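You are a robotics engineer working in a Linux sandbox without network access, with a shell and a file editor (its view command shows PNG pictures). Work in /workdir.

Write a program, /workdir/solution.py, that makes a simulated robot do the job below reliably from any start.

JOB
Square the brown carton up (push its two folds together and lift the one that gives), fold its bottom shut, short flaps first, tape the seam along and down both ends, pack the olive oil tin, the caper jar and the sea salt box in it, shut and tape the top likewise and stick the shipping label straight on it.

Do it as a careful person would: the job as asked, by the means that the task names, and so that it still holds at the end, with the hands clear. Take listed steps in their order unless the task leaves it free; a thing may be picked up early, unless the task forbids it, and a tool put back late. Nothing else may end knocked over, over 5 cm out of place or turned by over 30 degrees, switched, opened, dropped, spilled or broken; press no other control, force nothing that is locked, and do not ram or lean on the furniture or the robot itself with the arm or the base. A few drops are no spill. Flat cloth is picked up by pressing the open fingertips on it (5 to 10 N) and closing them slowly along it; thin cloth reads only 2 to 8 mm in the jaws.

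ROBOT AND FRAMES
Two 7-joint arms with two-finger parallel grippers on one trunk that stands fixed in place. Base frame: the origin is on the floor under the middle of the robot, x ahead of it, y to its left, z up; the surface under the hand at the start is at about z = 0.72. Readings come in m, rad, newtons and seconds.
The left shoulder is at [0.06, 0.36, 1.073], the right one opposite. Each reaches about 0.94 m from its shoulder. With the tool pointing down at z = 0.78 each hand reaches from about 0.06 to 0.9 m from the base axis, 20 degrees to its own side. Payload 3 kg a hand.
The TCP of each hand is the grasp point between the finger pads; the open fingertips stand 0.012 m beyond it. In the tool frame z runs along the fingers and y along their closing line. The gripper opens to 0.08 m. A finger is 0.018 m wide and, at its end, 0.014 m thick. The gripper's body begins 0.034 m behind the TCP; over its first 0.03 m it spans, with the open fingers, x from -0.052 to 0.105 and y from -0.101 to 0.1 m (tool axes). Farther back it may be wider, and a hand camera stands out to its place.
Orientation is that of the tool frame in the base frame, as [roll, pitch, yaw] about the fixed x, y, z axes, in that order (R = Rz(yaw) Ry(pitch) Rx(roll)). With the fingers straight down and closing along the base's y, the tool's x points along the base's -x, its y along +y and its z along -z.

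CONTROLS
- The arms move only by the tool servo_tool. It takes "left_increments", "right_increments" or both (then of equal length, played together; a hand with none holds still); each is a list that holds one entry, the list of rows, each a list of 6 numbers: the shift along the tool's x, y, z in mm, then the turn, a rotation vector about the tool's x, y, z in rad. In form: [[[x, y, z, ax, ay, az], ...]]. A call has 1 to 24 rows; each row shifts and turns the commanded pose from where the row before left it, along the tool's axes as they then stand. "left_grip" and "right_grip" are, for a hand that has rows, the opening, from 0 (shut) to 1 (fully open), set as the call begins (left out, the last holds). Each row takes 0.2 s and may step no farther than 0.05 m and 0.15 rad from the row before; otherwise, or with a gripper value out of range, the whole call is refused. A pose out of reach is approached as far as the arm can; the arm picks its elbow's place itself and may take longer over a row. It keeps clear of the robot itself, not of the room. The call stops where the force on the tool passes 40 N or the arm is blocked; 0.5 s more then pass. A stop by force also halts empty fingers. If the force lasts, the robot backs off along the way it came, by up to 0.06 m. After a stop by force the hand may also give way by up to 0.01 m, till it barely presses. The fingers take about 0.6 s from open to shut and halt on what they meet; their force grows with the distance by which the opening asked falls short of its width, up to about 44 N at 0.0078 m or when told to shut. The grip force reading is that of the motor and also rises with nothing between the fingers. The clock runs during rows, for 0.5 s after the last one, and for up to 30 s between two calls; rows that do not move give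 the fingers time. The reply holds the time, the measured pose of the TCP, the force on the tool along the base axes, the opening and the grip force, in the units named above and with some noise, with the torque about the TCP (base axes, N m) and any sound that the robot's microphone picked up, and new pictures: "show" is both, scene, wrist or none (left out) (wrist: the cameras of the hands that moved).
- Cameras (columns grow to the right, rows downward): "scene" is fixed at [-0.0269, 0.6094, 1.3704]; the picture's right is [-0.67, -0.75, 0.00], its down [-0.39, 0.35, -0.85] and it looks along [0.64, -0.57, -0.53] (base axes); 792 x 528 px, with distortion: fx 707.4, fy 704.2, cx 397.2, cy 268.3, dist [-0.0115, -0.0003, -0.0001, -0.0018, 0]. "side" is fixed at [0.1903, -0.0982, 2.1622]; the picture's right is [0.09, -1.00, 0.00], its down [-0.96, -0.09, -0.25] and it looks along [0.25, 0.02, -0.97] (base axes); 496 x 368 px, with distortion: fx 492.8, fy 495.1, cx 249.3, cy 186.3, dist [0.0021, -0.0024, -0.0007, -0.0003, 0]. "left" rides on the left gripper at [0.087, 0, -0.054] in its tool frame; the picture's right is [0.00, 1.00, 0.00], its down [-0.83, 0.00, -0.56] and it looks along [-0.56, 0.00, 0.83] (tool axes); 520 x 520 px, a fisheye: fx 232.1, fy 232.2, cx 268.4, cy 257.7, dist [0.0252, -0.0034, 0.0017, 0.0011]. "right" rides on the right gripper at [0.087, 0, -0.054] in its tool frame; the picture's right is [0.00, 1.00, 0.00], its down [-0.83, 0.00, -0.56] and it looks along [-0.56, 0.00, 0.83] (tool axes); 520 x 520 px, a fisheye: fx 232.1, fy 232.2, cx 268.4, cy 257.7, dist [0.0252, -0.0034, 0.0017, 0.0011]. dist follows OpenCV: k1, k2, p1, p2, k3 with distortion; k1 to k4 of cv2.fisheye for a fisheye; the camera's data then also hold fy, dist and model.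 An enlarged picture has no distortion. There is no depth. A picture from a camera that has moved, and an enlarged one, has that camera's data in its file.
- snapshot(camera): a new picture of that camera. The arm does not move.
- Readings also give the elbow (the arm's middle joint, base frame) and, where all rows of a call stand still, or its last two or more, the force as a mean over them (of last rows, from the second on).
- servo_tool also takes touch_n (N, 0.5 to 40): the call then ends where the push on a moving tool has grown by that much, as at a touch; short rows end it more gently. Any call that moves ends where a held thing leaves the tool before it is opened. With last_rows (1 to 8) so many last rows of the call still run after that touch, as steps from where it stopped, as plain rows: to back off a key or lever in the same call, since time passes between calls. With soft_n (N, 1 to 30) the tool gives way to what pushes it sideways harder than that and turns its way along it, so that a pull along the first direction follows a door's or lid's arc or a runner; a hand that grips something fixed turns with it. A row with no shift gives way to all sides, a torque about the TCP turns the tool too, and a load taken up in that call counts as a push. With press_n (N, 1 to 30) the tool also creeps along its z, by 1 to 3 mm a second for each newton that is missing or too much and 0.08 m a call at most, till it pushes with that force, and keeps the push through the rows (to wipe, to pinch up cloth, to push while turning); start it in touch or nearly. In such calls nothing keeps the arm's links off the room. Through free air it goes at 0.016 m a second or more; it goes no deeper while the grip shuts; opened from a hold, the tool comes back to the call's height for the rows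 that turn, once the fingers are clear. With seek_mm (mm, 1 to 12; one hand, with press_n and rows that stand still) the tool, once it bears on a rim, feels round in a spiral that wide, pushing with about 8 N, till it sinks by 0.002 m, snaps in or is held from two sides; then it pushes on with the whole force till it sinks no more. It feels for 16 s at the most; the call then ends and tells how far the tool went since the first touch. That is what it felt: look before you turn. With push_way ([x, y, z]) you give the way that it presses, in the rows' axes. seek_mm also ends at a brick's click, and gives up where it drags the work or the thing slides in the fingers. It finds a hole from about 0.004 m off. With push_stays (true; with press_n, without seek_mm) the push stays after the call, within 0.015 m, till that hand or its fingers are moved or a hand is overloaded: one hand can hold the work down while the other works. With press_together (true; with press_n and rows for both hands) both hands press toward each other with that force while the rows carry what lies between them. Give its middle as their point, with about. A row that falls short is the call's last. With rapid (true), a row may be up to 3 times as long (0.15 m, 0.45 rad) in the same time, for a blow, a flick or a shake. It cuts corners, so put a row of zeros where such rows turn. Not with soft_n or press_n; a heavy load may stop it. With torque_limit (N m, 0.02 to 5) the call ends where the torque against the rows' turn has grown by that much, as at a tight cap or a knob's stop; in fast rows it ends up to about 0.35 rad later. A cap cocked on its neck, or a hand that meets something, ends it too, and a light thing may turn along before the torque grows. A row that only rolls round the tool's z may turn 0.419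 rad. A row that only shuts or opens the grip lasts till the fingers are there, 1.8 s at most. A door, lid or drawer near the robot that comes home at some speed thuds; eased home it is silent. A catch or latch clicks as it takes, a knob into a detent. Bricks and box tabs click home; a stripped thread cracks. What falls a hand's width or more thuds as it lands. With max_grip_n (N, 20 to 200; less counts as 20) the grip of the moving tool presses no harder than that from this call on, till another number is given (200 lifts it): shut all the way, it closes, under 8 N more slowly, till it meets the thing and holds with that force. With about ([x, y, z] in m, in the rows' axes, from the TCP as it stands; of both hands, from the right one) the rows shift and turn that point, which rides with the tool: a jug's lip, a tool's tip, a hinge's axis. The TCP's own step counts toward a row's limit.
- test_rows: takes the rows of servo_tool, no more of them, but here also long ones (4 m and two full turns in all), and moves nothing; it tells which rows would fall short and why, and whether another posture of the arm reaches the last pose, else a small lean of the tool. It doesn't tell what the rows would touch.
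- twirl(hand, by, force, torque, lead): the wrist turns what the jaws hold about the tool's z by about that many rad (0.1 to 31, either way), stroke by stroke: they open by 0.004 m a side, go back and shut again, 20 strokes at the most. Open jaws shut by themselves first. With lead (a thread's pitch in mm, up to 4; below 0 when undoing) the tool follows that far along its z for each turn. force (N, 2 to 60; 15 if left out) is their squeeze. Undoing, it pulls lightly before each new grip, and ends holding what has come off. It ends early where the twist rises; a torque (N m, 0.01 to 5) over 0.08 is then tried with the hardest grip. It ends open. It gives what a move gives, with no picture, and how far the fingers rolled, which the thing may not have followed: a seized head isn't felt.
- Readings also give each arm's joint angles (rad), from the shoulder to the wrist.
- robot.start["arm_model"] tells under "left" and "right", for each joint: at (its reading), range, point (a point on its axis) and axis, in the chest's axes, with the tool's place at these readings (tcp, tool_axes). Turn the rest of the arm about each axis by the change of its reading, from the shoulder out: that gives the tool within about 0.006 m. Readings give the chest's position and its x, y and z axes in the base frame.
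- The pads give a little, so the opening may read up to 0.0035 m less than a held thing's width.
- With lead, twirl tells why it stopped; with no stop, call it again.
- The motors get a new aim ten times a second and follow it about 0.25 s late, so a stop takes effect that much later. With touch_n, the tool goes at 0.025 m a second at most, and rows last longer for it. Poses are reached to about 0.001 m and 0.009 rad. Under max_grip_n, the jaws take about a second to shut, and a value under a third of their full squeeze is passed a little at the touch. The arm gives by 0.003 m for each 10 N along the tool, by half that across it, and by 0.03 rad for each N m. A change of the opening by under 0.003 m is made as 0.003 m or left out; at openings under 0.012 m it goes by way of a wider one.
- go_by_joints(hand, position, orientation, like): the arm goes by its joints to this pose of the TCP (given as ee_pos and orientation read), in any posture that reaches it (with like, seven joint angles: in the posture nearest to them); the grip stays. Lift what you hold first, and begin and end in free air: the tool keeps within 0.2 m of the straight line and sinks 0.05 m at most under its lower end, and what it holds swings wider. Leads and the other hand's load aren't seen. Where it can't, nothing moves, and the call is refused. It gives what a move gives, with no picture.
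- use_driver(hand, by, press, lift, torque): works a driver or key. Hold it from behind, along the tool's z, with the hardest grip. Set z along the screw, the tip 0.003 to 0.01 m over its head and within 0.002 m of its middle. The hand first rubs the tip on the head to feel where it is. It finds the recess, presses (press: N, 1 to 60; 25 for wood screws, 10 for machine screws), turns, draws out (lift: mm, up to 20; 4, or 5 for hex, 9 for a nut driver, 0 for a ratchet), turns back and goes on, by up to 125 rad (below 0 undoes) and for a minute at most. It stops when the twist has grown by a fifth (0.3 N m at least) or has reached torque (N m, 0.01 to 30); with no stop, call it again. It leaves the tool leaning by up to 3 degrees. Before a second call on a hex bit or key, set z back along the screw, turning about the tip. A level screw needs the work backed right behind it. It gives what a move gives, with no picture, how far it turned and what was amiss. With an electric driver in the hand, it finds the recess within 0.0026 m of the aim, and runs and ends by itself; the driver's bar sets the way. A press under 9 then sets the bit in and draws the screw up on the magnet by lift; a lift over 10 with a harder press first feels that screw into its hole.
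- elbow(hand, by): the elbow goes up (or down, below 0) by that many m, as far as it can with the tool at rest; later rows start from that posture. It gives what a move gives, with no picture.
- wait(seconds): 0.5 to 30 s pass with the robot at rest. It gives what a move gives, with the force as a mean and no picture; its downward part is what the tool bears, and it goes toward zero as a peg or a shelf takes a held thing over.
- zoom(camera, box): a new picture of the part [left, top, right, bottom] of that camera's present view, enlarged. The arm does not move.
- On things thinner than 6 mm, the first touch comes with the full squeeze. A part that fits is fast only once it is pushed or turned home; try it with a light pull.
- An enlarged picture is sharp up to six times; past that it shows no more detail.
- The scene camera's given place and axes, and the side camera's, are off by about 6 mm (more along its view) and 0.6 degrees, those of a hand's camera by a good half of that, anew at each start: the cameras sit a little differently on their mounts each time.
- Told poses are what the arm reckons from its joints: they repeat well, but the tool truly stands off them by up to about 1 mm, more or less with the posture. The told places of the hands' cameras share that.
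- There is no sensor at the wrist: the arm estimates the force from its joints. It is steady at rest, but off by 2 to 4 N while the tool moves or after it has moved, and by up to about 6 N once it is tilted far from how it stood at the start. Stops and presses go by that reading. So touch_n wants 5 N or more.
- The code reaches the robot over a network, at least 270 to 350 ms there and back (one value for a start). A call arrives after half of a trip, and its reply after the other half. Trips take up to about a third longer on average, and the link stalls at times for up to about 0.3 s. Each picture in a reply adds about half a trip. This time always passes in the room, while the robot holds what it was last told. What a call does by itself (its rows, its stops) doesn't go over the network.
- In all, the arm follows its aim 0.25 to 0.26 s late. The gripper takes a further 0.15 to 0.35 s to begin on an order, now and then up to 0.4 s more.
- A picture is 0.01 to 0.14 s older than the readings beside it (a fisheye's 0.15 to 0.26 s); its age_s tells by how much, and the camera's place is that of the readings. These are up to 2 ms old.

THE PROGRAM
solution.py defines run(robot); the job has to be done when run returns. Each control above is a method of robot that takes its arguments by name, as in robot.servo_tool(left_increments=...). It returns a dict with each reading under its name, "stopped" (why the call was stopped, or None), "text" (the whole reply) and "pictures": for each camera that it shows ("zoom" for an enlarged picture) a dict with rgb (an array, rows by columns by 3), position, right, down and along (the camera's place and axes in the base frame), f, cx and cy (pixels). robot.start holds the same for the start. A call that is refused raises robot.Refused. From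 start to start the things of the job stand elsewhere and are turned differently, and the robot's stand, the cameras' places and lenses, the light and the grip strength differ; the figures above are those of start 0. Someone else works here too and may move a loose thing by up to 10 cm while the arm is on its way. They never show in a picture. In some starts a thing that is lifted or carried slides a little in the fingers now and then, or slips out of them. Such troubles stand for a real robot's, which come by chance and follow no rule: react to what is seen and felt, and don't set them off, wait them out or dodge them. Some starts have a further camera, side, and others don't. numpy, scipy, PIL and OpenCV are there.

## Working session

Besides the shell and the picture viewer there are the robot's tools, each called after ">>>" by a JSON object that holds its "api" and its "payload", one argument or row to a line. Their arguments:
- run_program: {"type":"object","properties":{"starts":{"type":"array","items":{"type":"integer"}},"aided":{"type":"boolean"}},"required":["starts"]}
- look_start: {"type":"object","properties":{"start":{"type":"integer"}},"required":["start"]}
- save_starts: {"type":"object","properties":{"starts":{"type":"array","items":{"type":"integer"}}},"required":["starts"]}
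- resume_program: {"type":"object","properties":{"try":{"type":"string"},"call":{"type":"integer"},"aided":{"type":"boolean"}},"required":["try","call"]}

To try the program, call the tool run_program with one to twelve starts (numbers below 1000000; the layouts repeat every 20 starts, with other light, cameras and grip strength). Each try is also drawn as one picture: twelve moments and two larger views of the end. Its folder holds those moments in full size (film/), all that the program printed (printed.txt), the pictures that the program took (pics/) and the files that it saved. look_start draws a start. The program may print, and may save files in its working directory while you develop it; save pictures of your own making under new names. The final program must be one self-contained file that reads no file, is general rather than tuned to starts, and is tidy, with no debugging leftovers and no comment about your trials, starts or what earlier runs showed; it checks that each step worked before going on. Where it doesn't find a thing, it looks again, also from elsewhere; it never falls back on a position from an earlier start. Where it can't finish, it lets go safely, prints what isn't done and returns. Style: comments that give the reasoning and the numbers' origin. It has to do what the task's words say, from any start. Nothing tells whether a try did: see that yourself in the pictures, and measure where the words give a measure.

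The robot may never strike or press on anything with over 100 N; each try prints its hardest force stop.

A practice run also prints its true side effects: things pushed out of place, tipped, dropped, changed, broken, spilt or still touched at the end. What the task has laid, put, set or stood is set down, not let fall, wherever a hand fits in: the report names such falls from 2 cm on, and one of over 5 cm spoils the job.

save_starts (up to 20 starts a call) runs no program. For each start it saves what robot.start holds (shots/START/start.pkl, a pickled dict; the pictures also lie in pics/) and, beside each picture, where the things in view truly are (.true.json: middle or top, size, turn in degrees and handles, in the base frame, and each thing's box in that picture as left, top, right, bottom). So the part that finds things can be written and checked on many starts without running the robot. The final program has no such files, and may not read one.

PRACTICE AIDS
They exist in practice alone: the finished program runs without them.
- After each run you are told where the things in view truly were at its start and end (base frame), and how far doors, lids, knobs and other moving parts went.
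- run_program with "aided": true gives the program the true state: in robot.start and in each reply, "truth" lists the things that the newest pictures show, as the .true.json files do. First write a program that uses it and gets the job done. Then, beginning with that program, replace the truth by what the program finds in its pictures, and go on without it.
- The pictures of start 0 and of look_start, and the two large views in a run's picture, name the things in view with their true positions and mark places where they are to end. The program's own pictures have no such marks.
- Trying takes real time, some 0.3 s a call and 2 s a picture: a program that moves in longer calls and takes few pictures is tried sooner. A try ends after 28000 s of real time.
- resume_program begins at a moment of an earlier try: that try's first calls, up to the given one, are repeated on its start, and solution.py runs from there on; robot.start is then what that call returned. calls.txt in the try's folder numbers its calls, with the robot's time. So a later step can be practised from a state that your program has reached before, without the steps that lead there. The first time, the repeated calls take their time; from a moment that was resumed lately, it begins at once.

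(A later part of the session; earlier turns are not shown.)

```bash
cd /workdir/dev; sed -n 1,330p src/f_job.py
```

```text
# ---------------------------------------------------------------- the job

# The ways that the carton stands, in their order: its model, the height of its Place, how far the
# numbers of its shape (rise, or skew and bends) may be from what is expected, and the shapes that it rests in.
Posture = collections.namedtuple('Posture', 'model z spread shapes')
SHUT = (0, 90, 90, 90, 90)
POSTURES = {'lying': Posture(lying_carton, TABLE, (8,), ((2,), (22,), (40,), (59,))),
            'upended': Posture(standing_carton(RIM_UPENDED, 0), RIM_UPENDED, (6, 15, 10, 15, 10),
                               ((31, 0, 0, 0, 0), (0, 82, 0, 82, 0), (0, 88, 45, 88, 45), SHUT)),
            'on end': Posture(carton_on_end, TABLE + END, (4, 4, 4, 4), ((0, 0, 0, 0),)),
            'upright': Posture(standing_carton(RIM_UPRIGHT, 90), RIM_UPRIGHT, (2, 15, 10, 15, 10),
                               ((0, 0, 0, 0, 0), (0, 0, -77, 0, -77), (0, 55, 0, 55, 0), (0, 60, 25, 60, 25), SHUT))}
TRIES = 4


class Job:
    def __init__(self, robot):
        self.arms, self.clouds, self.eyes = Arms(robot), Clouds(), {}
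        self.room = self.posture = self.box = self.shape = self.last_views = None
        self.station = self.packing_place = self.wanted = None
        self.gun_home, self.gun_astray = None, False
        self.put_back = None                    # while something is held: how to be rid of it safely
        self.doubted = None                     # where the carton stood when it last seemed to have moved

    # ------------------------------------------------------------ troubles

    def do(self, name, step):
        """Do a step; after a trouble, let go, look where things are now and do it again from there."""
        postures = list(POSTURES)[list(POSTURES).index(self.posture):][:2] if self.posture else []
        self.doubted = None
        for attempt in range(TRIES):
            try:
                if attempt and postures:
                    self.find_carton(postures)
                return step()
            except Trouble as trouble:
                print(f'{name}: {trouble}')
                self.let_go()
        raise Trouble(f'{name} failed {TRIES} times')

    def let_go(self):
        arms = self.arms
        put_back, self.put_back = self.put_back, None
        try:
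            if put_back:
                put_back()
        except Trouble:
            self.set_down(*(hand for hand in HANDS if arms.reading[hand + '_finger_force'] > 10))
        for hand in HANDS:
            with contextlib.suppress(Trouble):
                if arms.aim[hand][0][2] < CLEAR - 0.1:
                    arms.move(**{hand: backed(arms.aim[hand], 0.05)}, step=0.01)
        # One arm may be in the other's way till it has risen itself.
        for way_out, hand in itertools.product((arms.rise, arms.escape), HANDS):
            with contextlib.suppress(Trouble):
                way_out(hand)

    def set_down(self, *hands):
        """Lower what these hands hold till it bears on something, and open them."""
        arms = self.arms
        with contextlib.suppress(Trouble):
            if hands:
                drop = TABLE + 0.02 - min(arms.aim[hand][0][2] for hand in hands)
                arms.move(**{hand: raised(arms.aim[hand], drop) for hand in hands}, step=0.005, touch_n=7)
        for hand in hands:
            arms.grip(hand, min(OPEN, arms.opening(hand) + 0.025))

    # ------------------------------------------------------------ looking

    def view(self, hand):
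        picture = self.arms.call('snapshot', camera=hand)['pictures'][hand]
        if hand not in self.eyes:
            self.eyes[hand] = Eye(picture['rgb'])
        return View(picture, self.eyes[hand])

    def views_round(self, point, hands=HANDS):
        """Pictures of a point from the left and from the right; the hand that is over it makes way first."""
        self.arms.rise(*hands)
        for hand in sorted(hands, key=lambda hand: math.dist(self.arms.aim[hand][0][:2], point[:2])):
            self.arms.ease(hand, vantage(point, 35 + 90 * SIDE[hand]))
        return [self.view(hand) for hand in hands]

    def seek(self, what, find, hand, near, wide=False):
        """find(views) from over the place where a thing was, and failing that from higher up and other sides."""
        bearing = math.degrees(math.atan2(*(SHOULDER[hand] - near)[1::-1]))
        for turn, out, up in ((0, 0.06, 0.24), (0, 0.12, 0.4), (60, 0.1, 0.36), (-60, 0.1, 0.36)):
            pose = vantage(vec(*near[:2], TABLE), bearing + turn, out, up, lean=0)
            while not within_reach(hand, pose) and out < 0.4:
                out += 0.02
                pose = vantage(vec(*near[:2], TABLE), bearing + turn, out, up, lean=0)
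            with contextlib.suppress(Trouble):
                self.arms.ease(hand, pose, wide)
            view = self.view(hand)
            place = find([view])
            if place:
                return place, view
        raise Trouble(f'the {what} is nowhere to be seen')

    def expect(self, posture, place, shape):
        self.posture, self.box, self.shape = posture, place.level(POSTURES[posture].z), vec(*shape)

    def carton_blocks(self):
        return POSTURES[self.posture].model(vec(*self.box.numbers, *self.shape))

    def carton_solid(self):
        corners = self.box.local(dots(self.carton_blocks(), 1))
        low, high = corners.min(0), corners.max(0)
        return prism(self.box.shifted(*(low + high)[:2] / 2), *(high - low)[:2] / 2, self.box.origin[2] + high[2])

    def locate(self, posture, guess, views):
        # Shut flaps show no edges of their own, and those of the tape would mislead them.
        spread = np.where(guess[3:] > 89, 0.01, posture.spread)
        return fit(posture.model, guess, (0.02, 0.02, 5, *spread), views, 'card', reaches=(16, 12, 8, 5, 3, 2, 2))

    def see_carton(self, hands=HANDS, views=None):
        """Measure the carton, which has to be about as expected; returns the views."""
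        corners = dots(self.carton_blocks(), 1)
        views = views or self.views_round(vec(*corners.mean(0)[:2], np.clip(corners[:, 2].max(), TABLE + 0.05, RIM_UPENDED)), hands)
        numbers, agree = self.locate(POSTURES[self.posture], vec(*self.box.numbers, *self.shape), views)
        if agree < 0.43:
            raise Trouble('the carton is not as expected')
        self.expect(self.posture, Place(*numbers[:3]), numbers[3:])
        self.last_views = views
        return views

    def find_carton(self, postures):
        """Search for the carton in these postures: round where it was, then round the middle of the table."""
        room = self.room
        for near in (self.box, Place(room.front + 0.2, (room.left + room.right) / 2, self.box.yaw)):
            views = self.views_round(vec(*near.origin[:2], RIM_UPENDED))
            found = [(*self.locate(POSTURES[name], guess, views), name) for name in postures for shape in POSTURES[name].shapes
                     for guess in (vec(*near.numbers, *shape), *likeliest(POSTURES[name].model, shape, near, views))]
            numbers, agree, name = max(found, key=lambda result: result[1])
            if agree > 0.45:
                self.expect(name, Place(*numbers[:3]), numbers[3:])
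                self.see_carton()
                return
        raise Trouble('the carton is nowhere to be seen')

    def check_carton(self, *hands):
        """Look from where these hands are: someone may have moved the carton while they were on their way.

        So near, a picture shows little of it. A doubt is therefore raised only once for a place, which is then measured anew.
        """
        views, expected = [self.view(hand) for hand in hands], vec(*self.box.numbers, *self.shape)
        numbers, agree = fit(POSTURES[self.posture].model, expected, (0.01, 0.01, 3, *np.ones_like(self.shape)),
                             views, 'card', reaches=(12, 6, 3, 2))
        shifted = agree > 0.45 and Place(*numbers[:3]).apart(self.box) > 0.008
        if shifted or agree < 0.33 or bare_share(self.carton_blocks(), views) > 0.3:
            if not self.doubted or self.doubted.apart(self.box) > 0.004:
                self.doubted = self.box
                raise Trouble('the carton seems to have been moved')

    def hover(self, grip, **poses):
        self.arms.go(grip=grip, rest=1, **poses)
        self.check_carton(*poses)

    def survey(self):
        arms = self.arms
        arms.go(left=(vec(0.55, 0.1, 1.2), down(0)), right=(vec(0.55, -0.4, 1.2), down(0)), grip=OPEN, rest=1)
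        wide = [self.view(hand) for hand in HANDS]
        self.room = room = Room(*find_table(wide))
        middle = vec(room.front + 0.2, (room.left + room.right) / 2, TABLE)
        flat = (find_flat_carton(wide[:1], room.on_table) or find_flat_carton(wide[1:], room.on_table)
                or self.seek('carton', lambda views: find_flat_carton(views, room.on_table), RIGHT, middle)[0])
        # Seen with the hands turned in several ways, the carton tells how the cameras sit on them.
        near = self.views_round(flat.at(0, -HALF_W, 0.05))
        for eye in self.eyes.values():
            eye.mount[:] = 0
        numbers, agree = fit(lying_carton, vec(*flat.numbers, 2), (0.02, 0.02, 5, 0.1), wide + near, 'card', calibrate=True)
        if agree < 0.6:
            raise Trouble('the pictures of the carton do not agree')
        self.expect('lying', Place(*numbers[:3]), numbers[3:])

        def found(what, find, hand, aside):
            place = find(wide[hand == RIGHT:][:1]) or find(wide + near)
            if not place:
                arms.park(LEFT if hand == RIGHT else RIGHT)
                place = self.seek(what, find, hand, middle + vec(0.08, aside, 0))[0]
            return place
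        self.gun_home = room.gun = found('tape gun', lambda views: find_gun(views, room.on_table), RIGHT, -0.28)
        room.label = found('label', lambda views: find_label(views, room.on_table), LEFT, 0.15)
        for name in GOODS:
            room.goods[name] = found(name, lambda views: find_good(name, views, room.on_table), LEFT, 0.28)
        room.goods[TIN] = spout_ahead(room.goods[TIN], wide + near)
        room.leaflet = find_leaflet(wide[1], room) or find_leaflet(wide[0], room)
        bottom, top = plan_bottom(room, self.clouds), plan_top(room, self.clouds)
        if bottom.choice is None or top.choice is None:
            raise Trouble('there is no room to tape the carton')
        self.station, self.packing_place = bottom.choice, top.choice
        plans = bottom, top, plan_short_flaps(room, self.clouds, self.station), plan_clamping(room, self.clouds, self.station)
        self.wanted = np.vstack([plan.points for plan in plans if plan.choice])

    # ------------------------------------------------------------ the goods

    def cleared(self, planner, *arguments):
        """The planner's choice, with the goods that are in its way set aside."""
        self.room.stuck = set()
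        while True:
            plan = planner(self.room, *arguments)
            if plan.choice is None:
                raise Trouble(f'there is no room ({planner.__name__})')
            stuck = next((name for name in plan.blocking if not self.set_aside(name, plan.points)), None)
            if not stuck:
                return plan.choice
            self.room.stuck.add(stuck)

    def see_good(self, name):
        goods = self.room.goods
        self.arms.park(RIGHT)
        place, view = self.seek(name, lambda views: find_good(name, views, self.room.on_table), LEFT, goods[name].origin)
        goods[name] = Place(*place.origin[:2], wrap(place.yaw, goods[name].yaw, 180))
        if name == TIN:
            goods[name] = spout_ahead(goods[name], [view])
        return view

    def take(self, name, view, grip, packing, goal):
        """Grip the good that was just found in this view, and lift it off the table; goal is where the hand will take it."""
        arms, goods = self.arms, self.room.goods
        pose = good_grip(name, goods[name], *grip, packing)
        arms.ready(raised(pose, 0.2), pose, raised(pose, 0.2), raised(goal, 0.18), goal)
        arms.go(left=raised(pose, 0.2), grip=0.074)
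        # Someone may move it while the hand is on its way, so the last look is from 12 mm over it.
        for height in (0.09, PACKING[name].depth + 0.012):
            arms.move(left=raised(pose, height), step=0.02, rest=2)
            place = refit(good_model(name, GOODS[name]), goods[name], GOOD_TINTS[name], view, self.view(LEFT))
            if not place:
                raise Trouble(f'the {name} has been moved')
            goods[name], pose = place, good_grip(name, place, *grip, packing)
        if arms.move(left=pose, step=CREEP, touch_n=7)['stopped']:
            raise Trouble(f'a finger met something at the {name}')
        self.put_back = lambda: self.put_on_table(name, good_grip(name, place, *grip[:2], 0, packing), CARRY)
        arms.grip(LEFT, 0, max_grip_n=PACKING[name].force)
        arms.move(left=raised(pose, 0.03), step=0.01)
        self.check_held(name)

    def check_held(self, name):
        if abs(self.arms.opening(LEFT) - GOODS[name][1]) > 0.006:
            self.put_back = None
            self.arms.grip(LEFT, 0.074, max_grip_n=200)
            raise Trouble(f'the {name} is not between the fingers')

    def put(self, name, way, height, early):
        """Carry a good over at that height and set it down along way.

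        If it has slid in the fingers it touches before the way's end, but by no more than early.
        """
        arms = self.arms
        arms.move(left=raised(arms.aim[LEFT], height - arms.aim[LEFT][0][2]), step=0.03)
        self.check_held(name)
        arms.go(left=raised(way[0], height - way[0][0][2]), step=0.03, turn=0.1)
        self.check_held(name)
        arms.move(left=way[0], step=0.015, touch_n=12)
        arms.move(left=way[1:], step=CREEP, turn=0.03, touch_n=10)
        self.check_held(name)
        if arms.pose(LEFT)[0][2] > way[-1][0][2] + early:
            arms.move(left=way[0], step=0.01)
            raise Trouble(f'the {name} met something on its way down')
        self.put_back = None
        arms.grip(LEFT, GOODS[name][1] + 0.007, max_grip_n=200)
        arms.move(left=way[0], step=0.01)
        arms.rise(LEFT)

    def put_on_table(self, name, pose, height, early=math.inf):
        self.put(name, [raised(pose, 0.05), raised(pose, 0.001)], height, early)

    def set_aside(self, name, needed):
        """Move a good off the needed points; False if it can't be taken or has nowhere to go."""
        room = self.room
        view = self.see_good(name)
        grip = plan_pick(room, name, self.carton_solid(), False).choice
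        spot = grip and plan_parking(room, name, grip, self.carton_solid(), needed, self.wanted, self.packing_place).choice
        if spot:
            goal = good_grip(name, spot, *grip[:2], 0, False)
            self.take(name, view, grip, False, goal)
            self.put_on_table(name, goal, TABLE + 0.2, 0.016)
            room.goods[name] = spot
        return bool(spot)

    def pack(self, name):
        room = self.room
        # On a second try it may be in the carton already.
        if not lies_in(name, self.box, self.last_views):
            view = self.see_good(name)
            plan = plan_pick(room, name, open_carton(self.box), True)
            if plan.choice is None or plan.blocking:
                if plan.choice is None:
                    self.set_aside(name, dots(self.carton_blocks()))
                self.cleared(plan_pick, name, open_carton(self.box), True)
                view = self.see_good(name)
                plan = plan_pick(room, name, open_carton(self.box), True)
            if plan.choice is None or plan.blocking:
                raise Trouble(f'the hand does not fit at the {name}')
            box = self.box
            way = [top_grip(box.shifted(x, 0), TABLE + z, lean) for x, z, lean in PACKING[name].way]
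            self.take(name, view, plan.choice, True, way[-1])
            self.put(name, way, CARRY, 0.014)
            # A wall may hide it, but it was held down to the floor, so it is in there unless the carton was elsewhere.
            views = self.see_carton()
            if self.box.apart(box) > 0.02 and not lies_in(name, self.box, views):
                raise Trouble(f'the {name} is not in the carton')
        del room.goods[name]

    # ------------------------------------------------------------ squaring and turning

    def slide_flat(self):
        """Slide the flat carton, under both hands, to where they fit at its folds."""
        arms = self.arms
        for _ in range(5):
            goal = self.cleared(plan_squaring, self.clouds, self.box)
            flat = self.box
            if goal.apart(flat) < 0.001 and abs(goal.yaw - flat.yaw) < 1:
                return
            stance = self.cleared(plan_sliding, flat, goal)

            def hands(s, at):
                return sliding(at[0], s, stance, at[1])
            self.hover(OPEN, left=hands(1, (flat, 0.1)), right=hands(-1, (flat, 0.1)))
            arms.both(hands, [(flat, 0.02)], step=0.02, rest=1)
            self.check_carton(*HANDS)
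            arms.both(hands, [(flat, 0)], step=CREEP, rest=1)
            arms.both(hands, [(place, 0) for place in between(flat, goal, 5)[1:]], step=0.01, turn=0.05, rest=1)
            arms.both(hands, [(goal, 0.02)], step=0.01)
            self.box = goal
            self.see_carton()
        raise Trouble('the flat carton does not slide')

    def square(self):
        arms = self.arms
```

```bash
cd /workdir/dev; sed -n 330,861p src/f_job.py
```

```text
        arms = self.arms
        if self.shape[0] < 6:
            self.slide_flat()
        start = self.shape[0]
        if start >= 45:
            return
        flat = self.box.shifted(0, drift(start))

        def hands(s, at):
            return squaring(flat, *at)[s < 0]
        self.hover(0.05, left=raised(hands(1, (start, 0.021)), 0.1), right=raised(hands(-1, (start, 0.021)), 0.1))
        arms.both(lambda s, z: raised(hands(s, (start, 0.021)), z), [0.02], step=0.02, rest=1)
        self.check_carton(*HANDS)
        arms.both(hands, [(start, 0.021)], step=0.005)
        arms.both(hands, [(start, 0)], step=0.002, rest=2)
        # The creases spring back by half, so the walls go to 121 degrees to rest at about 60.
        rises = [rise for rise in (*range(3, 10), *range(10, 71, 2), *range(73, 122, 3)) if rise > start]
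        arms.both(hands, [(rise, 0) for rise in (*rises, *range(118, 69, -3), 67, 64, 62, 60)])
        arms.move(left=moved(arms.aim[LEFT], flat.y * 0.02 + Z * 0.01),
                  right=moved(arms.aim[RIGHT], -flat.y * 0.03 - Z * 0.005), step=CREEP)
        arms.move(left=moved(arms.aim[LEFT], flat.y * 0.02 + Z * 0.15), right=moved(arms.aim[RIGHT], -flat.y * 0.03 + Z * 0.08))
        self.expect('lying', flat.shifted(0, -SQUARE_DRIFT), [59])
        self.see_carton()
        if self.shape[0] < 45:
            raise Trouble('the carton did not rise')

    def pinch_flap(self):
        self.put_back = lambda: self.set_down(LEFT)
        self.arms.grip(LEFT, 0)
        self.check_flap()

    def check_flap(self):
        if not 0.0015 < self.arms.opening(LEFT) < 0.008:
            self.put_back = None
            self.arms.grip(LEFT, 0.03)
            raise Trouble('the flap is not between the fingers')

    def tip_over(self, middle, point, end):
        """Pinch the level flap at point and swing the carton under the hand, from middle to end."""
        arms = self.arms
        arms.park(RIGHT)
        arms.ease(LEFT, (vec(max(point[0] - 0.03, 0.38), max(point[1] + 0.1, -0.1), CLEAR), down(-90)))
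        way = quarter_turn(middle, end)
        for back, swing in itertools.product((0.045, 0.037), SWINGS):
            pinch = level_pinch(middle, point, swing)
            before = moved(pinch, -middle.x * back)
            approach = [(before[0] + middle.axes @ vec(-0.02, 0.1, 0.15), rot(middle.y, 40) @ pinch[1]), before]
            poses = carried(pinch, middle.origin, way)
            arms.ready(*approach, pinch, *poses)
            if arms.can(LEFT, [*approach, pinch, *poses]):
                break
        else:
            raise Trouble('the arm cannot turn the carton from where it is')
        self.hover(0.04, left=approach)
        arms.move(left=pinch, step=SLOW)
        self.pinch_flap()
        for part in (poses[:2], poses[2:]):
            arms.move(left=part, step=0.018, turn=0.1)
            self.check_flap()
        arms.move(left=raised(arms.aim[LEFT], -0.011), step=0.003, rest=1)
        self.put_back = None
        arms.grip(LEFT, 0.03)
        arms.move(left=raised(arms.aim[LEFT], 0.05), step=0.02)

    def upend(self):
        if self.posture != 'lying':
            return
        self.square()
        goal = self.cleared(plan_short_flaps, self.clouds, self.station)
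        flat, rise = self.box, math.radians(self.shape[0])
        lean = vec(0, -math.cos(rise), math.sin(rise)) * HALF_W
        middle = flat.shifted(0, lean[1]).level(TABLE + BOARD + lean[2])
        point = flat.at(*(2 * lean + vec(0.021 - HEIGHT / 2 - FLAP, 0.017, 1.5 * BOARD)))
        self.tip_over(middle, point, goal.shifted(0, 0, -90).level(RIM_UPENDED - HEIGHT / 2))
        self.expect('upended', goal, [90 - self.shape[0], 0, 0, 0, 0])
        self.see_carton()

    def nudge(self, goal):
        """Turn the carton on the spot and push it across its seam, between the fingers of both hands."""
        arms, box = self.arms, self.box
        turned = Place(*box.origin[:2], goal.yaw, box.origin[2])
        goal = turned.shifted(0, turned.local(goal.origin)[1])
        arms.ready(raised(nudging(box, 1, 0.04), 0.12), *(nudging(place, 1, 0) for place in (box, turned, goal)))
        self.hover(OPEN, left=raised(nudging(box, 1, 0.04), 0.12), right=raised(nudging(box, -1, 0.04), 0.12))
        arms.both(lambda s, gap: nudging(box, s, gap), [0.02], step=0.02)
        arms.both(lambda s, gap: nudging(box, s, gap), [0.001], step=CREEP)
        arms.both(lambda s, place: nudging(place, s, 0), between(box, turned, 12) + [goal], step=0.01, rest=1)
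        arms.both(lambda s, gap: nudging(goal, s, gap), [0.02], step=0.01)
        self.box = goal
        self.see_carton()

    def return_to(self, goal):
        """The gun can be worked only within 20 mm and 8 degrees of the planned place."""
        if self.box.apart(goal) > 0.02 or abs(self.box.yaw - goal.yaw) > 8:
            if abs(goal.local(self.box.origin)[0]) > 0.012:
                self.nudge(self.cleared(plan_return, self.clouds, self.box, goal))
            self.nudge(goal)

    def lay_on_end(self):
        arms = self.arms
        if self.posture != 'upended':
            return
        self.nudge(self.cleared(plan_clamping, self.clouds, self.box))
        goal = self.cleared(plan_on_end, self.clouds, self.box)
        box = self.box
        middle = box.level(RIM_UPENDED - HEIGHT / 2)
        way = quarter_turn(middle, goal.level(TABLE + END))
        clamp = clamping(box, 1, 0)
        arms.ready(raised(clamping(box, 1, 0.04), 0.12), clamp, *carried(clamp, middle.origin, way))
        arms.go(left=raised(clamping(box, 1, 0.04), 0.12), right=raised(clamping(box, -1, 0.04), 0.12), grip=0.05)
        arms.both(lambda s, gap: clamping(box, s, gap), [0.02], step=0.025)
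        # 5 mm into each wall make 8 N, which hold the empty carton.
        arms.both(lambda s, gap: clamping(box, s, gap), [-0.005], step=0.003, rest=2)
        self.put_back = lambda: self.set_down(*HANDS)
        arms.move(**{hand: carried(arms.aim[hand], middle.origin, way) for hand in HANDS}, step=0.014, turn=0.09)
        arms.move(**{hand: raised(arms.aim[hand], -0.012) for hand in HANDS}, step=0.003, rest=1)
        self.put_back = None
        arms.move(**{hand: [moved(arms.aim[hand], goal.y * SIDE[hand] * 0.025),
                            moved(arms.aim[hand], goal.y * SIDE[hand] * 0.06 + Z * 0.15)] for hand in HANDS}, step=0.025)
        self.expect('on end', goal, [0, 0, 0, 0])
        self.see_carton()

    def stand_up(self):
        if self.posture != 'on end':
            return
        self.packing_place = goal = self.cleared(plan_top, self.clouds)
        for name, place in list(self.room.goods.items()):
            if crowding(self.room, name, place, goal) > 8:
                self.set_aside(name, sweep(self.clouds.top, goal)())
        point = self.box.at(0.016 - HEIGHT / 2 + SHORT_DROP - FLAP, 0, HALF_L + BOARD / 2)
        self.tip_over(self.box, point, goal.shifted(0, 0, 3).level(TABLE + BOARD + HEIGHT / 2))
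        self.expect('upright', goal, [0, 0, 0, 0, 0])
        self.see_carton()

    # ------------------------------------------------------------ flaps

    def fold_bottom_short(self):
        arms, box = self.arms, self.box

        def hands(s, at):
            return short_push(box, s, *at)
        arms.ready(raised(hands(1, (0, 0.04)), 0.12), *(hands(1, (bend, 0)) for bend in (0, 90, 150, 50)))
        self.hover(OPEN, left=raised(hands(1, (0, 0.04)), 0.12), right=raised(hands(-1, (0, 0.04)), 0.12))
        arms.both(hands, [(0, 0.03)], step=0.03)
        arms.both(hands, [(0, 0)], step=0.005)
        # A crease keeps 55 % of its bend, so they go to 150 degrees to rest nearly level.
        arms.both(hands, [(bend, 0) for bend in (*range(3, 31, 3), *range(35, 151, 5))], rest=2)
        arms.both(hands, [(bend, 0.002) for bend in range(145, 49, -8)])
        self.expect('upended', box, [0, 82, 0, 82, 0])
        self.see_carton()
        if min(self.shape[1], self.shape[3]) < 45 or abs(self.shape[0]) > 10:
            raise Trouble('the short flaps did not fold')

    def shift_to_station(self):
        arms = self.arms
        self.station = goal = self.cleared(plan_bottom, self.clouds).level(RIM_UPENDED)
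        pinch = upright_pinch(self.box, 1)
        arms.park(RIGHT)
        self.hover(0.04, left=raised(pinch, 0.1))
        arms.move(left=pinch, step=SLOW)
        self.pinch_flap()
        arms.move(left=raised(upright_pinch(goal, 1), 0.001), step=0.015, turn=0.08, rest=1)
        self.put_back = None
        arms.grip(LEFT, 0.04)
        self.box = goal
        self.see_carton()
        if self.box.apart(goal) > 0.015 or abs(self.box.yaw - goal.yaw) > 5:
            raise Trouble('the carton did not come along')

    def splay(self):
        """Bend the long flaps outward, out of the way of the hand that packs."""
        arms, box = self.arms, self.box

        def hands(s, at):
            return splaying(box, s, *at)
        self.hover(0.06, left=raised(hands(1, (0, 0)), 0.1), right=raised(hands(-1, (0, 0)), 0.1))
        arms.both(lambda s, z: raised(hands(s, (0, 0.018)), z), [0.04], step=0.02)
        arms.both(hands, [(0, 0.018), *((bend, 0) for bend in (*range(0, -31, -3), *range(-35, -141, -5)))], step=0.005, rest=2)
        arms.both(hands, [(bend, 0.003) for bend in range(-140, -59, 8)], step=0.02)
        self.expect('upright', box, [0, 0, -77, 0, -77])
        self.see_carton()
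        if max(self.shape[2], self.shape[4]) > -60:
            raise Trouble('the long flaps did not stay out')

    def unsplay(self):
        arms, box = self.arms, self.box
        start = min(self.shape[2], self.shape[4])

        def hands(s, at):
            return unsplaying(box, s, *at)
        arms.ready(raised(hands(1, (start, 0.015)), 0.15), *(hands(1, (bend, 0)) for bend in (start, 24, -24)))
        self.hover(0.06, left=raised(hands(1, (start, 0.015)), 0.15), right=raised(hands(-1, (start, 0.015)), 0.15))
        arms.both(lambda s, z: raised(hands(s, (start, 0.015)), z), [0.04])
        arms.both(hands, [(start, 0.015)], step=0.008)
        # They spring back by 25 degrees.
        arms.both(hands, [(bend, 0) for bend in (*np.arange(start, 23, 4), 24)], step=0.005, rest=2)
        arms.both(hands, [(bend, 0) for bend in range(24, -25, -8)])
        self.expect('upright', box, [0, 0, -2, 0, -2])
        self.see_carton()
        if min(self.shape[2], self.shape[4]) < -25:
            raise Trouble('the long flaps did not come up')

    def fold_top_short(self):
        arms, box = self.arms, self.box
        # The near flap can go deep, over the jar; the far one meets the salt box soon after 100 degrees.
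        for hand, other, s, deepest in ((LEFT, RIGHT, -1, 112), (RIGHT, LEFT, 1, 101)):
            arms.park(other)
            arms.go(**{hand: short_press(box, s, 0, 0.08)}, grip=0)
            arms.move(**{hand: short_press(box, s, 0, 0.015)}, step=0.02)
            arms.move(**{hand: short_press(box, s, 0)}, step=0.003)
            arms.move(**{hand: [short_press(box, s, bend) for bend in (*range(2, 41, 2), *range(43, deepest + 1, 3))]}, rest=2)
            arms.move(**{hand: [*(short_press(box, s, bend, 0.003) for bend in range(deepest, 45, -8)), short_press(box, s, 45, 0.1)]})
        self.expect('upright', box, [0, 52, -2, 58, -2])
        self.see_carton()
        if min(self.shape[1], self.shape[3]) < 35:
            raise Trouble('the short flaps did not fold')

    def fold_long(self):
        """Shut the long flaps over the short ones; ends with the left hand holding both down."""
        arms, box = self.arms, self.box
        bends = (0, *range(2, 39, 2))
        arms.go(right=moved(long_press(box, -1, 0, 0.1), -box.y * 0.14), grip=0.06)
        # The long flaps jam on short ones that are not level, so the left hand holds those down at first.
        held = bool(max(self.shape[2], self.shape[4]) < 25)
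        self.hover(OPEN, left=hold_short(box, 0.12, 0.01, 18))
        if held:
            arms.move(left=hold_short(box, 0.055, 0.01, 18), step=0.02)
            arms.move(left=[hold_short(box, 0.006, 0.008, 18), hold_short(box, 0.004, -0.005, 18), hold_short(box, 0, -0.005, 5),
                            hold_short(box, -0.006)], step=0.005, turn=0.05)
        arms.move(right=[moved(long_press(box, -1, 0, 0.02), -box.y * 0.05), long_press(box, -1, 0, 0.015)])
        arms.move(right=[long_press(box, -1, bend) for bend in bends], step=0.003)
        arms.move(left=[hold_short(box, 0.07)] * held + [moved(hold_short(box, 0.12), box.y * 0.04)], step=0.02)
        arms.move(left=long_press(box, 1, 0, 0.012), grip=0.06)
        arms.move(left=[long_press(box, 1, bend) for bend in bends], step=0.003)
        arms.both(lambda s, bend: long_press(box, s, bend), range(41, 93, 3), rest=2)
        hold = hold_long(box, -0.008)

        def letting_go(s):
            return [*(long_press(box, s, bend, 0.004) for bend in range(85, 34, -8)), moved(long_press(box, s, 35, 0.03), box.y * s * 0.03)]
        if self.posture == 'upended':
            # The empty carton stays put only if the hold comes down evenly on both flaps.
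            arms.move(left=letting_go(1), right=letting_go(-1))
            arms.go(left=hold_long(box, 0.14), right=moved(arms.aim[RIGHT], Z * 0.1 - box.y * 0.1), grip=OPEN)
            arms.move(left=hold_long(box, 0.06), step=0.02)
            arms.move(left=hold, step=0.005, rest=2)
        else:
            # The top's short flaps would push the long ones open again, so the right hand keeps its flap down meanwhile.
            arms.move(right=moved(long_press(box, -1, 92), box.axes @ vec(0.045, -0.012, 0)), step=0.008)
            arms.move(left=letting_go(1))
            arms.go(left=backed(hold, 0.12), grip=OPEN)
            arms.move(left=backed(hold, 0.03), step=0.01)
            arms.move(left=hold, step=CREEP, rest=2)
            arms.move(right=[backed(arms.aim[RIGHT], 0.05), raised(backed(arms.aim[RIGHT], 0.08), 0.12)], step=0.02)
        # Shut flaps push back with 10 to 20 N; one that is stuck on the other's edge stands 20 mm higher.
        if arms.force(LEFT)[2] > 25:
            raise Trouble('the long flaps jam')
        self.expect(self.posture, box, SHUT)
        self.see_carton([RIGHT])

    # ------------------------------------------------------------ tape and label

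    def gun_handy(self, gun):
        """Whether the gun lies so that it can be taken while the left hand holds the flaps."""
        home = self.gun_home
        room, at_home = (fetching_room(self.clouds, place, self.box) for place in (gun, home))
        return (gun.apart(home) < 0.11 and abs(wrap(gun.yaw - home.yaw)) < 20 and room > min(0.01, at_home - 0.008)
                and stretch(RIGHT, holding((gun.origin, gun.axes), GUN_GRASP)) > 0.24)

    def fetch_gun(self):
        """Bring back a gun that has slipped and lies anywhere, even upside down.

        Lifted by its handle's end in a light grip, it swings down between the fingers and can be laid on either side.
        """
        arms, room = self.arms, self.room
        arms.park(LEFT)
        gun, view = self.seek('tape gun', lambda views: find_gun(views, room.on_table) or find_overturned_gun(views, room.on_table),
                              RIGHT, self.gun_home.at(0.12, 0))
        overturned = gun.origin[2] < GUN_Z
        if overturned or not self.gun_handy(gun):
            grip, laying = gun_tail(gun, 180 * overturned), gun_laying(self.gun_home)
            solids = {**room.solids(), 'carton': self.carton_solid()}
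            gaps = room.gaps(hand_dots([raised(grip, up) for up in (0, 0.05, 0.1)], 0.04), solids)
            if min(gaps[name] for name in gaps if name not in ('roll', 'handle', 'nose')) < 0:
                raise Trouble('the hand does not fit at the tape gun')
            arms.rise(RIGHT)
            arms.go(right=raised(grip, 0.3), grip=0.04)
            arms.move(right=raised(grip, 0.09), rest=2)
            gun = refit(overturned_gun if overturned else gun_model, gun, 'red', view, self.view(RIGHT)) or gun
            grip = gun_tail(gun, 180 * overturned)
            arms.move(right=raised(grip, 0.04), step=0.02)
            arms.move(right=grip, step=CREEP, touch_n=8)
            self.put_back = lambda: self.set_down(RIGHT)
            arms.grip(RIGHT, 0, max_grip_n=20)
            # Its nose hangs 0.09 m over the table, or higher where the carton is in the way.
            ends = np.array([grip[0], laying[0][0]])
            height = CLEAR + 0.17 * (gap(np.linspace(*ends, 20) * (1, 1, 0) + Z * TABLE, solids['carton']) < 0.08)
            arms.move(right=raised(grip, 0.3), step=0.012)
            arms.go(right=[(vec(*pose[0][:2], height), down(yaw_of(RIGHT, pose[1]))) for pose in (grip, laying[0])], step=0.02, turn=0.1)
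            arms.move(right=[raised(laying[0], 0.04), *laying], step=0.012, turn=0.1, rest=1)
            self.put_back = None
            arms.grip(RIGHT, 0.04, max_grip_n=200)
            gun, _ = self.seek('tape gun', lambda views: find_gun(views, room.on_table), RIGHT, self.gun_home.at(0.08, 0))
        room.gun, self.gun_astray = gun, False

    def take_gun(self):
        """The left hand holds the flaps meanwhile, so this step looks after its own second tries."""
        arms, room = self.arms, self.room
        self.gun_astray = True
        for _ in range(TRIES):
            gun, view = self.seek('tape gun', lambda views: find_gun(views, room.on_table), RIGHT, room.gun.at(0.08, 0), True)
            if not self.gun_handy(gun):
                raise Trouble('the tape gun lies awkwardly')
            room.gun = gun
            arms.go(right=self.over_gun(0.2), grip=0.04)
            # Someone may move it while the hand is on its way, so the last look is from 15 mm over its roll.
            for height in (0.11, 0.055):
                arms.move(right=self.over_gun(height), step=0.02, rest=2)
                place = refit(gun_model, room.gun, 'red', view, self.view(RIGHT))
                if not place:
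                    break
                room.gun = place
            if not place or arms.move(right=self.over_gun(0.008), step=CREEP, touch_n=8)['stopped']:
                continue
            arms.move(right=self.over_gun(0), step=CREEP)
            self.put_back = self.put_gun
            try:
                arms.grip(RIGHT, 0)
                arms.move(right=self.over_gun(0.04, True), step=0.008)
                self.check_gun()
                arms.move(right=[self.over_gun(height, True) for height in (0.1, 0.2, 0.3)], step=0.025)
                return self.check_gun()
            except Trouble as trouble:
                print(f'taking the tape gun: {trouble}')
                self.put_gun()
                self.gun_astray = True
        raise Trouble('the tape gun does not stay between the fingers')

    def over_gun(self, height, full=False):
        """The hand over the gun's grip. Where that folds the elbow too far, a full hand is farther out and an empty one leans less."""
        gun = self.room.gun
        grip = holding((gun.origin, gun.axes), GUN_GRASP)
        pose = raised(grip, height)
        while stretch(RIGHT, pose) < min(0.26, stretch(RIGHT, grip)):
            pose = moved(pose, gun.x * 0.003) if full else (pose[0], rot(gun.y, 1) @ pose[1])
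        return pose

    def check_gun(self):
        """Its handle is 22 mm thick; a gun that is twisted in the jaws forces them apart."""
        if not 0.018 < self.arms.opening(RIGHT) < 0.0255 or not gun_seated(self.view(RIGHT), self.arms.pose(RIGHT)):
            raise Trouble('the tape gun has slipped')

    def put_gun(self):
        arms = self.arms
        if arms.opening(RIGHT) > 0.018:
            if arms.aim[RIGHT][0][2] > GUN_Z + 0.12:
                arms.rise(RIGHT)
                arms.go(right=self.over_gun(0.36, True), step=0.03, turn=0.1)
                arms.move(right=[self.over_gun(height, True) for height in (0.2, 0.12)], step=0.03)
            arms.move(right=self.over_gun(0.06, True), step=SLOW)
            arms.move(right=self.over_gun(0.001, True), step=0.005, touch_n=10)
            self.gun_astray = arms.opening(RIGHT) < 0.018
        self.put_back = None
        arms.grip(RIGHT, 0.04)
        if arms.aim[RIGHT][0][2] < GUN_Z + 0.06:
            arms.move(right=[self.over_gun(height) for height in (0.06, 0.11, 0.2)], step=0.03)
        arms.rise(RIGHT)

    def roll_tape(self):
        """One strip: up the far end, along the seam and down the near end.

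        The tape sticks under about 4 N. A push on an end wall twists the long gun and forces
        the jaws apart, by 5 degrees in the weakest grip, so such a grip aims deeper.
        """
        arms, box, r = self.arms, self.box, ROLLER_R
        give = np.interp(arms.reading['right_finger_force'], [21, 36], [0.007, 0])

        def gun(x, z, lean):
            return holding(gun_at(box, x, z, lean), GUN_GRASP)
        arms.go(right=[moved(gun(0.06, 0.11, -10), -box.y * 0.1), gun(END + 0.01, 0.07, -12), gun(END + r + 0.012, 0.02, -18)],
                step=0.03, turn=0.1)
        self.check_gun()
        arms.move(right=gun(END + r + 0.012, -0.04, -25), step=0.02)
        arms.move(right=gun(END + r - 0.009, -0.04, -25), step=0.003, rest=2)
        arms.heard = ''
        # The roller clears the step at the ends of the flaps: pushed ahead of the hand, it would jam there.
        arms.move(right=[gun(END + r - 0.009 - give, -0.004, -25), gun(END + r - 0.006 - give, 0.006, -24),
                         gun(END + 0.004 - give / 3, r + 0.005, -20), gun(END - 0.012, r + 0.005, -12),
                         gun(END - 0.018, r - 0.004, -10), gun(0.05, r - 0.004, -5)], step=0.005, rest=2)
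        if 'rip' not in arms.heard:
            raise Trouble('the tape did not come off the roll')
        # The first 55 mm of tape hold the flaps, so the left hand can make way.
        arms.move(left=hold_long(box, 0.04), step=0.01)
        arms.go(left=making_way(box))
        arms.move(left=hold_side(box, -0.008), step=0.003, rest=2)
        arms.move(right=[gun(-0.04, r - 0.004, 15), gun(0.01 - END, r - 0.004, 30)], step=0.008)
        # On the near end the gun leans far over, which keeps its blade off the tape and halves the twist.
        wall = -END - r
        arms.move(right=[gun(wall + r / 2, r - 0.005, 40), gun(wall - 0.004, 0.002, 54), gun(wall - 0.005, -0.006, 72),
                         gun(wall + 0.004 + give / 3, -0.008, 72), gun(wall + 0.004 + give * 0.7, -0.05, 72)],
                  step=0.0035, turn=0.08, rest=2)
        # Leaning back brings the blade onto the tape; failing that, it tears as the gun leaves.
        arms.heard = ''
        for lean in (48, 43, 39, 36):
            arms.move(right=gun(wall + 0.0055 + give * 1.3, -0.05, lean), step=0.006, turn=0.05, rest=2)
            if 'snap' in arms.heard:
                break
        arms.move(right=gun(-END - 0.03, -0.05, lean), step=CREEP)
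        arms.move(right=[gun(-END - 0.04, 0.05, 30), moved(gun(-END, 0.08, 0), -box.y * 0.2)], step=0.03, turn=0.1)
        arms.move(left=hold_side(box, 0.05), step=0.02)

    def tape_fault(self):
        """What is wrong with the tape on the shut flaps, if anything."""
        arms = self.arms
        for hand in HANDS:
            arms.ease(hand, vantage(self.box.at(SIDE[hand] * 0.09, 0), self.box.yaw + 135 - 90 * SIDE[hand], 0.11, 0.16, 20))
        views = self.see_carton(views=[self.view(hand) for hand in HANDS])
        seam, *legs = tape_cover(self.box, views)
        if seam < 0.85 or min(legs) < 0.03:
            return f'the tape covers {seam:.0%} of the seam and runs {min(legs) * 1000:.0f} mm down one end'
        return None

    def shut_and_tape(self):
        arms = self.arms
        # On a second try the tape may be on already, and only the gun astray.
        shut = min(self.shape[2], self.shape[4]) > 80
        if shut and not self.tape_fault():
            with contextlib.suppress(Trouble):
                self.fetch_gun()
            return self.let_go()
        if self.gun_astray:
            self.fetch_gun()
        self.return_to(self.station if self.posture == 'upended' else self.packing_place)
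        box = self.box
        holds = hold_long(box, 0.1), hold_long(box, 0), *making_way(box)
        if not shut:
            arms.ready(*(hold_short(box, z, 0.01, 18) for z in (0.12, 0)), *(hold_short(box, z) for z in (0, 0.12)),
                       *(long_press(box, 1, bend) for bend in (0, 38, 92, 38)), *holds)
            self.fold_long()
        else:
            arms.park(RIGHT)
            arms.ready(*holds)
            arms.go(left=holds[0], grip=OPEN)
            arms.move(left=hold_long(box, 0.02), step=0.02)
            arms.move(left=hold_long(box, -0.008), step=CREEP, rest=2)
        self.take_gun()
        self.roll_tape()
        arms.park(LEFT)
        self.put_gun()
        fault = self.tape_fault()
        if fault or self.gun_astray:
            raise Trouble(fault or 'the tape gun was lost on its way back')

    def label_on_top(self):
        views, z = self.see_carton(), RIM_UPRIGHT + BOARD
        guess = label_spot(self.box).shifted(-LABEL_L / 2, 0).numbers
        found = best_fit([(label_model(z), guess)], views, 'white', (0.02, 0.02, 5), 0.5)
        return Place(*found[0]) if found else find_label(views, lambda x, y: Place(x, y, 0).apart(self.box) < END, z)

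    def take_label(self):
        arms, room = self.arms, self.room
        for _ in range(2):
            goal = self.cleared(plan_labelling, self.clouds, self.box)
            if goal is self.box:
                break
            self.nudge(goal)
        arms.park(RIGHT)
        room.label, _ = self.seek('label', lambda views: find_label(views, room.on_table), LEFT, room.label.origin)
        fetch, pull = label_way(room.label)
        arms.ready(raised(fetch[0], 0.15), *fetch, *pull, *sum(laying_way(self.box), []))
        arms.go(left=[raised(fetch[0], 0.15), fetch[0]], grip=0.04)
        arms.move(left=fetch[1], step=0.01)
        arms.move(left=fetch[2:], step=0.005, rest=1)
        arms.grip(LEFT, 0)
        arms.move(left=pull, step=0.005)

    def lay_label(self):
        arms = self.arms
        down_way, off_way = laying_way(self.box)
        arms.go(left=down_way[0], step=0.02, turn=0.07, rest=3)
        arms.move(left=down_way[1:], step=CREEP, turn=0.04, rest=2)
        arms.grip(LEFT, 0.012)
        arms.move(left=off_way[0], step=0.003, rest=2)
        arms.move(left=off_way[1:], step=0.01)

    def stick_label(self):
        arms = self.arms
        # On a second try the label may be between the fingers or on the carton already.
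        if arms.opening(LEFT) > 0.003 and not self.label_on_top():
            self.take_label()
        if arms.opening(LEFT) < 0.003:
            arms.park(RIGHT)
            self.lay_label()
        arms.ready(*label_presses(self.box))
        for pressing in label_presses(self.box):
            arms.go(left=raised(pressing, 0.04), grip=0.03, step=0.03)
            arms.move(left=raised(pressing, 0.02), step=0.01)
            arms.move(left=pressing, step=CREEP, rest=2)
            arms.move(left=raised(pressing, 0.04), step=0.01)
        label = self.label_on_top()
        if not label:
            raise Trouble('the label is not on the carton')
        askew = abs(wrap(label.yaw - self.box.yaw, period=180))
        if askew > 4:
            print(f'The label sits {askew:.0f} degrees askew; it cannot be peeled off again.')

    def steps(self):
        return [('finding the things', self.survey),
                ('squaring the carton', self.square),
                ('turning its bottom up', self.upend),
                ('folding the short bottom flaps', self.fold_bottom_short),
                ('moving it to where it is taped', self.shift_to_station),
                ('shutting and taping the bottom', self.shut_and_tape),
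                ('laying it on its end', self.lay_on_end),
                ('standing it on its bottom', self.stand_up),
                ('opening the top', self.splay),
                *((f'packing the {name}', lambda name=name: self.pack(name)) for name in GOODS),
                ('raising the long top flaps', self.unsplay),
                ('folding the short top flaps', self.fold_top_short),
                ('shutting and taping the top', self.shut_and_tape),
                ('sticking the label on', self.stick_label)]


def run(robot):
    job = Job(robot)
    steps = job.steps()
    for k, (name, step) in enumerate(steps):
        try:
            job.do(name, step)
        except Trouble as trouble:
            print(f'{trouble}. Not done: ' + ', '.join(name for name, _ in steps[k:]))
            return
    print('The carton is packed, taped and labelled.')
```

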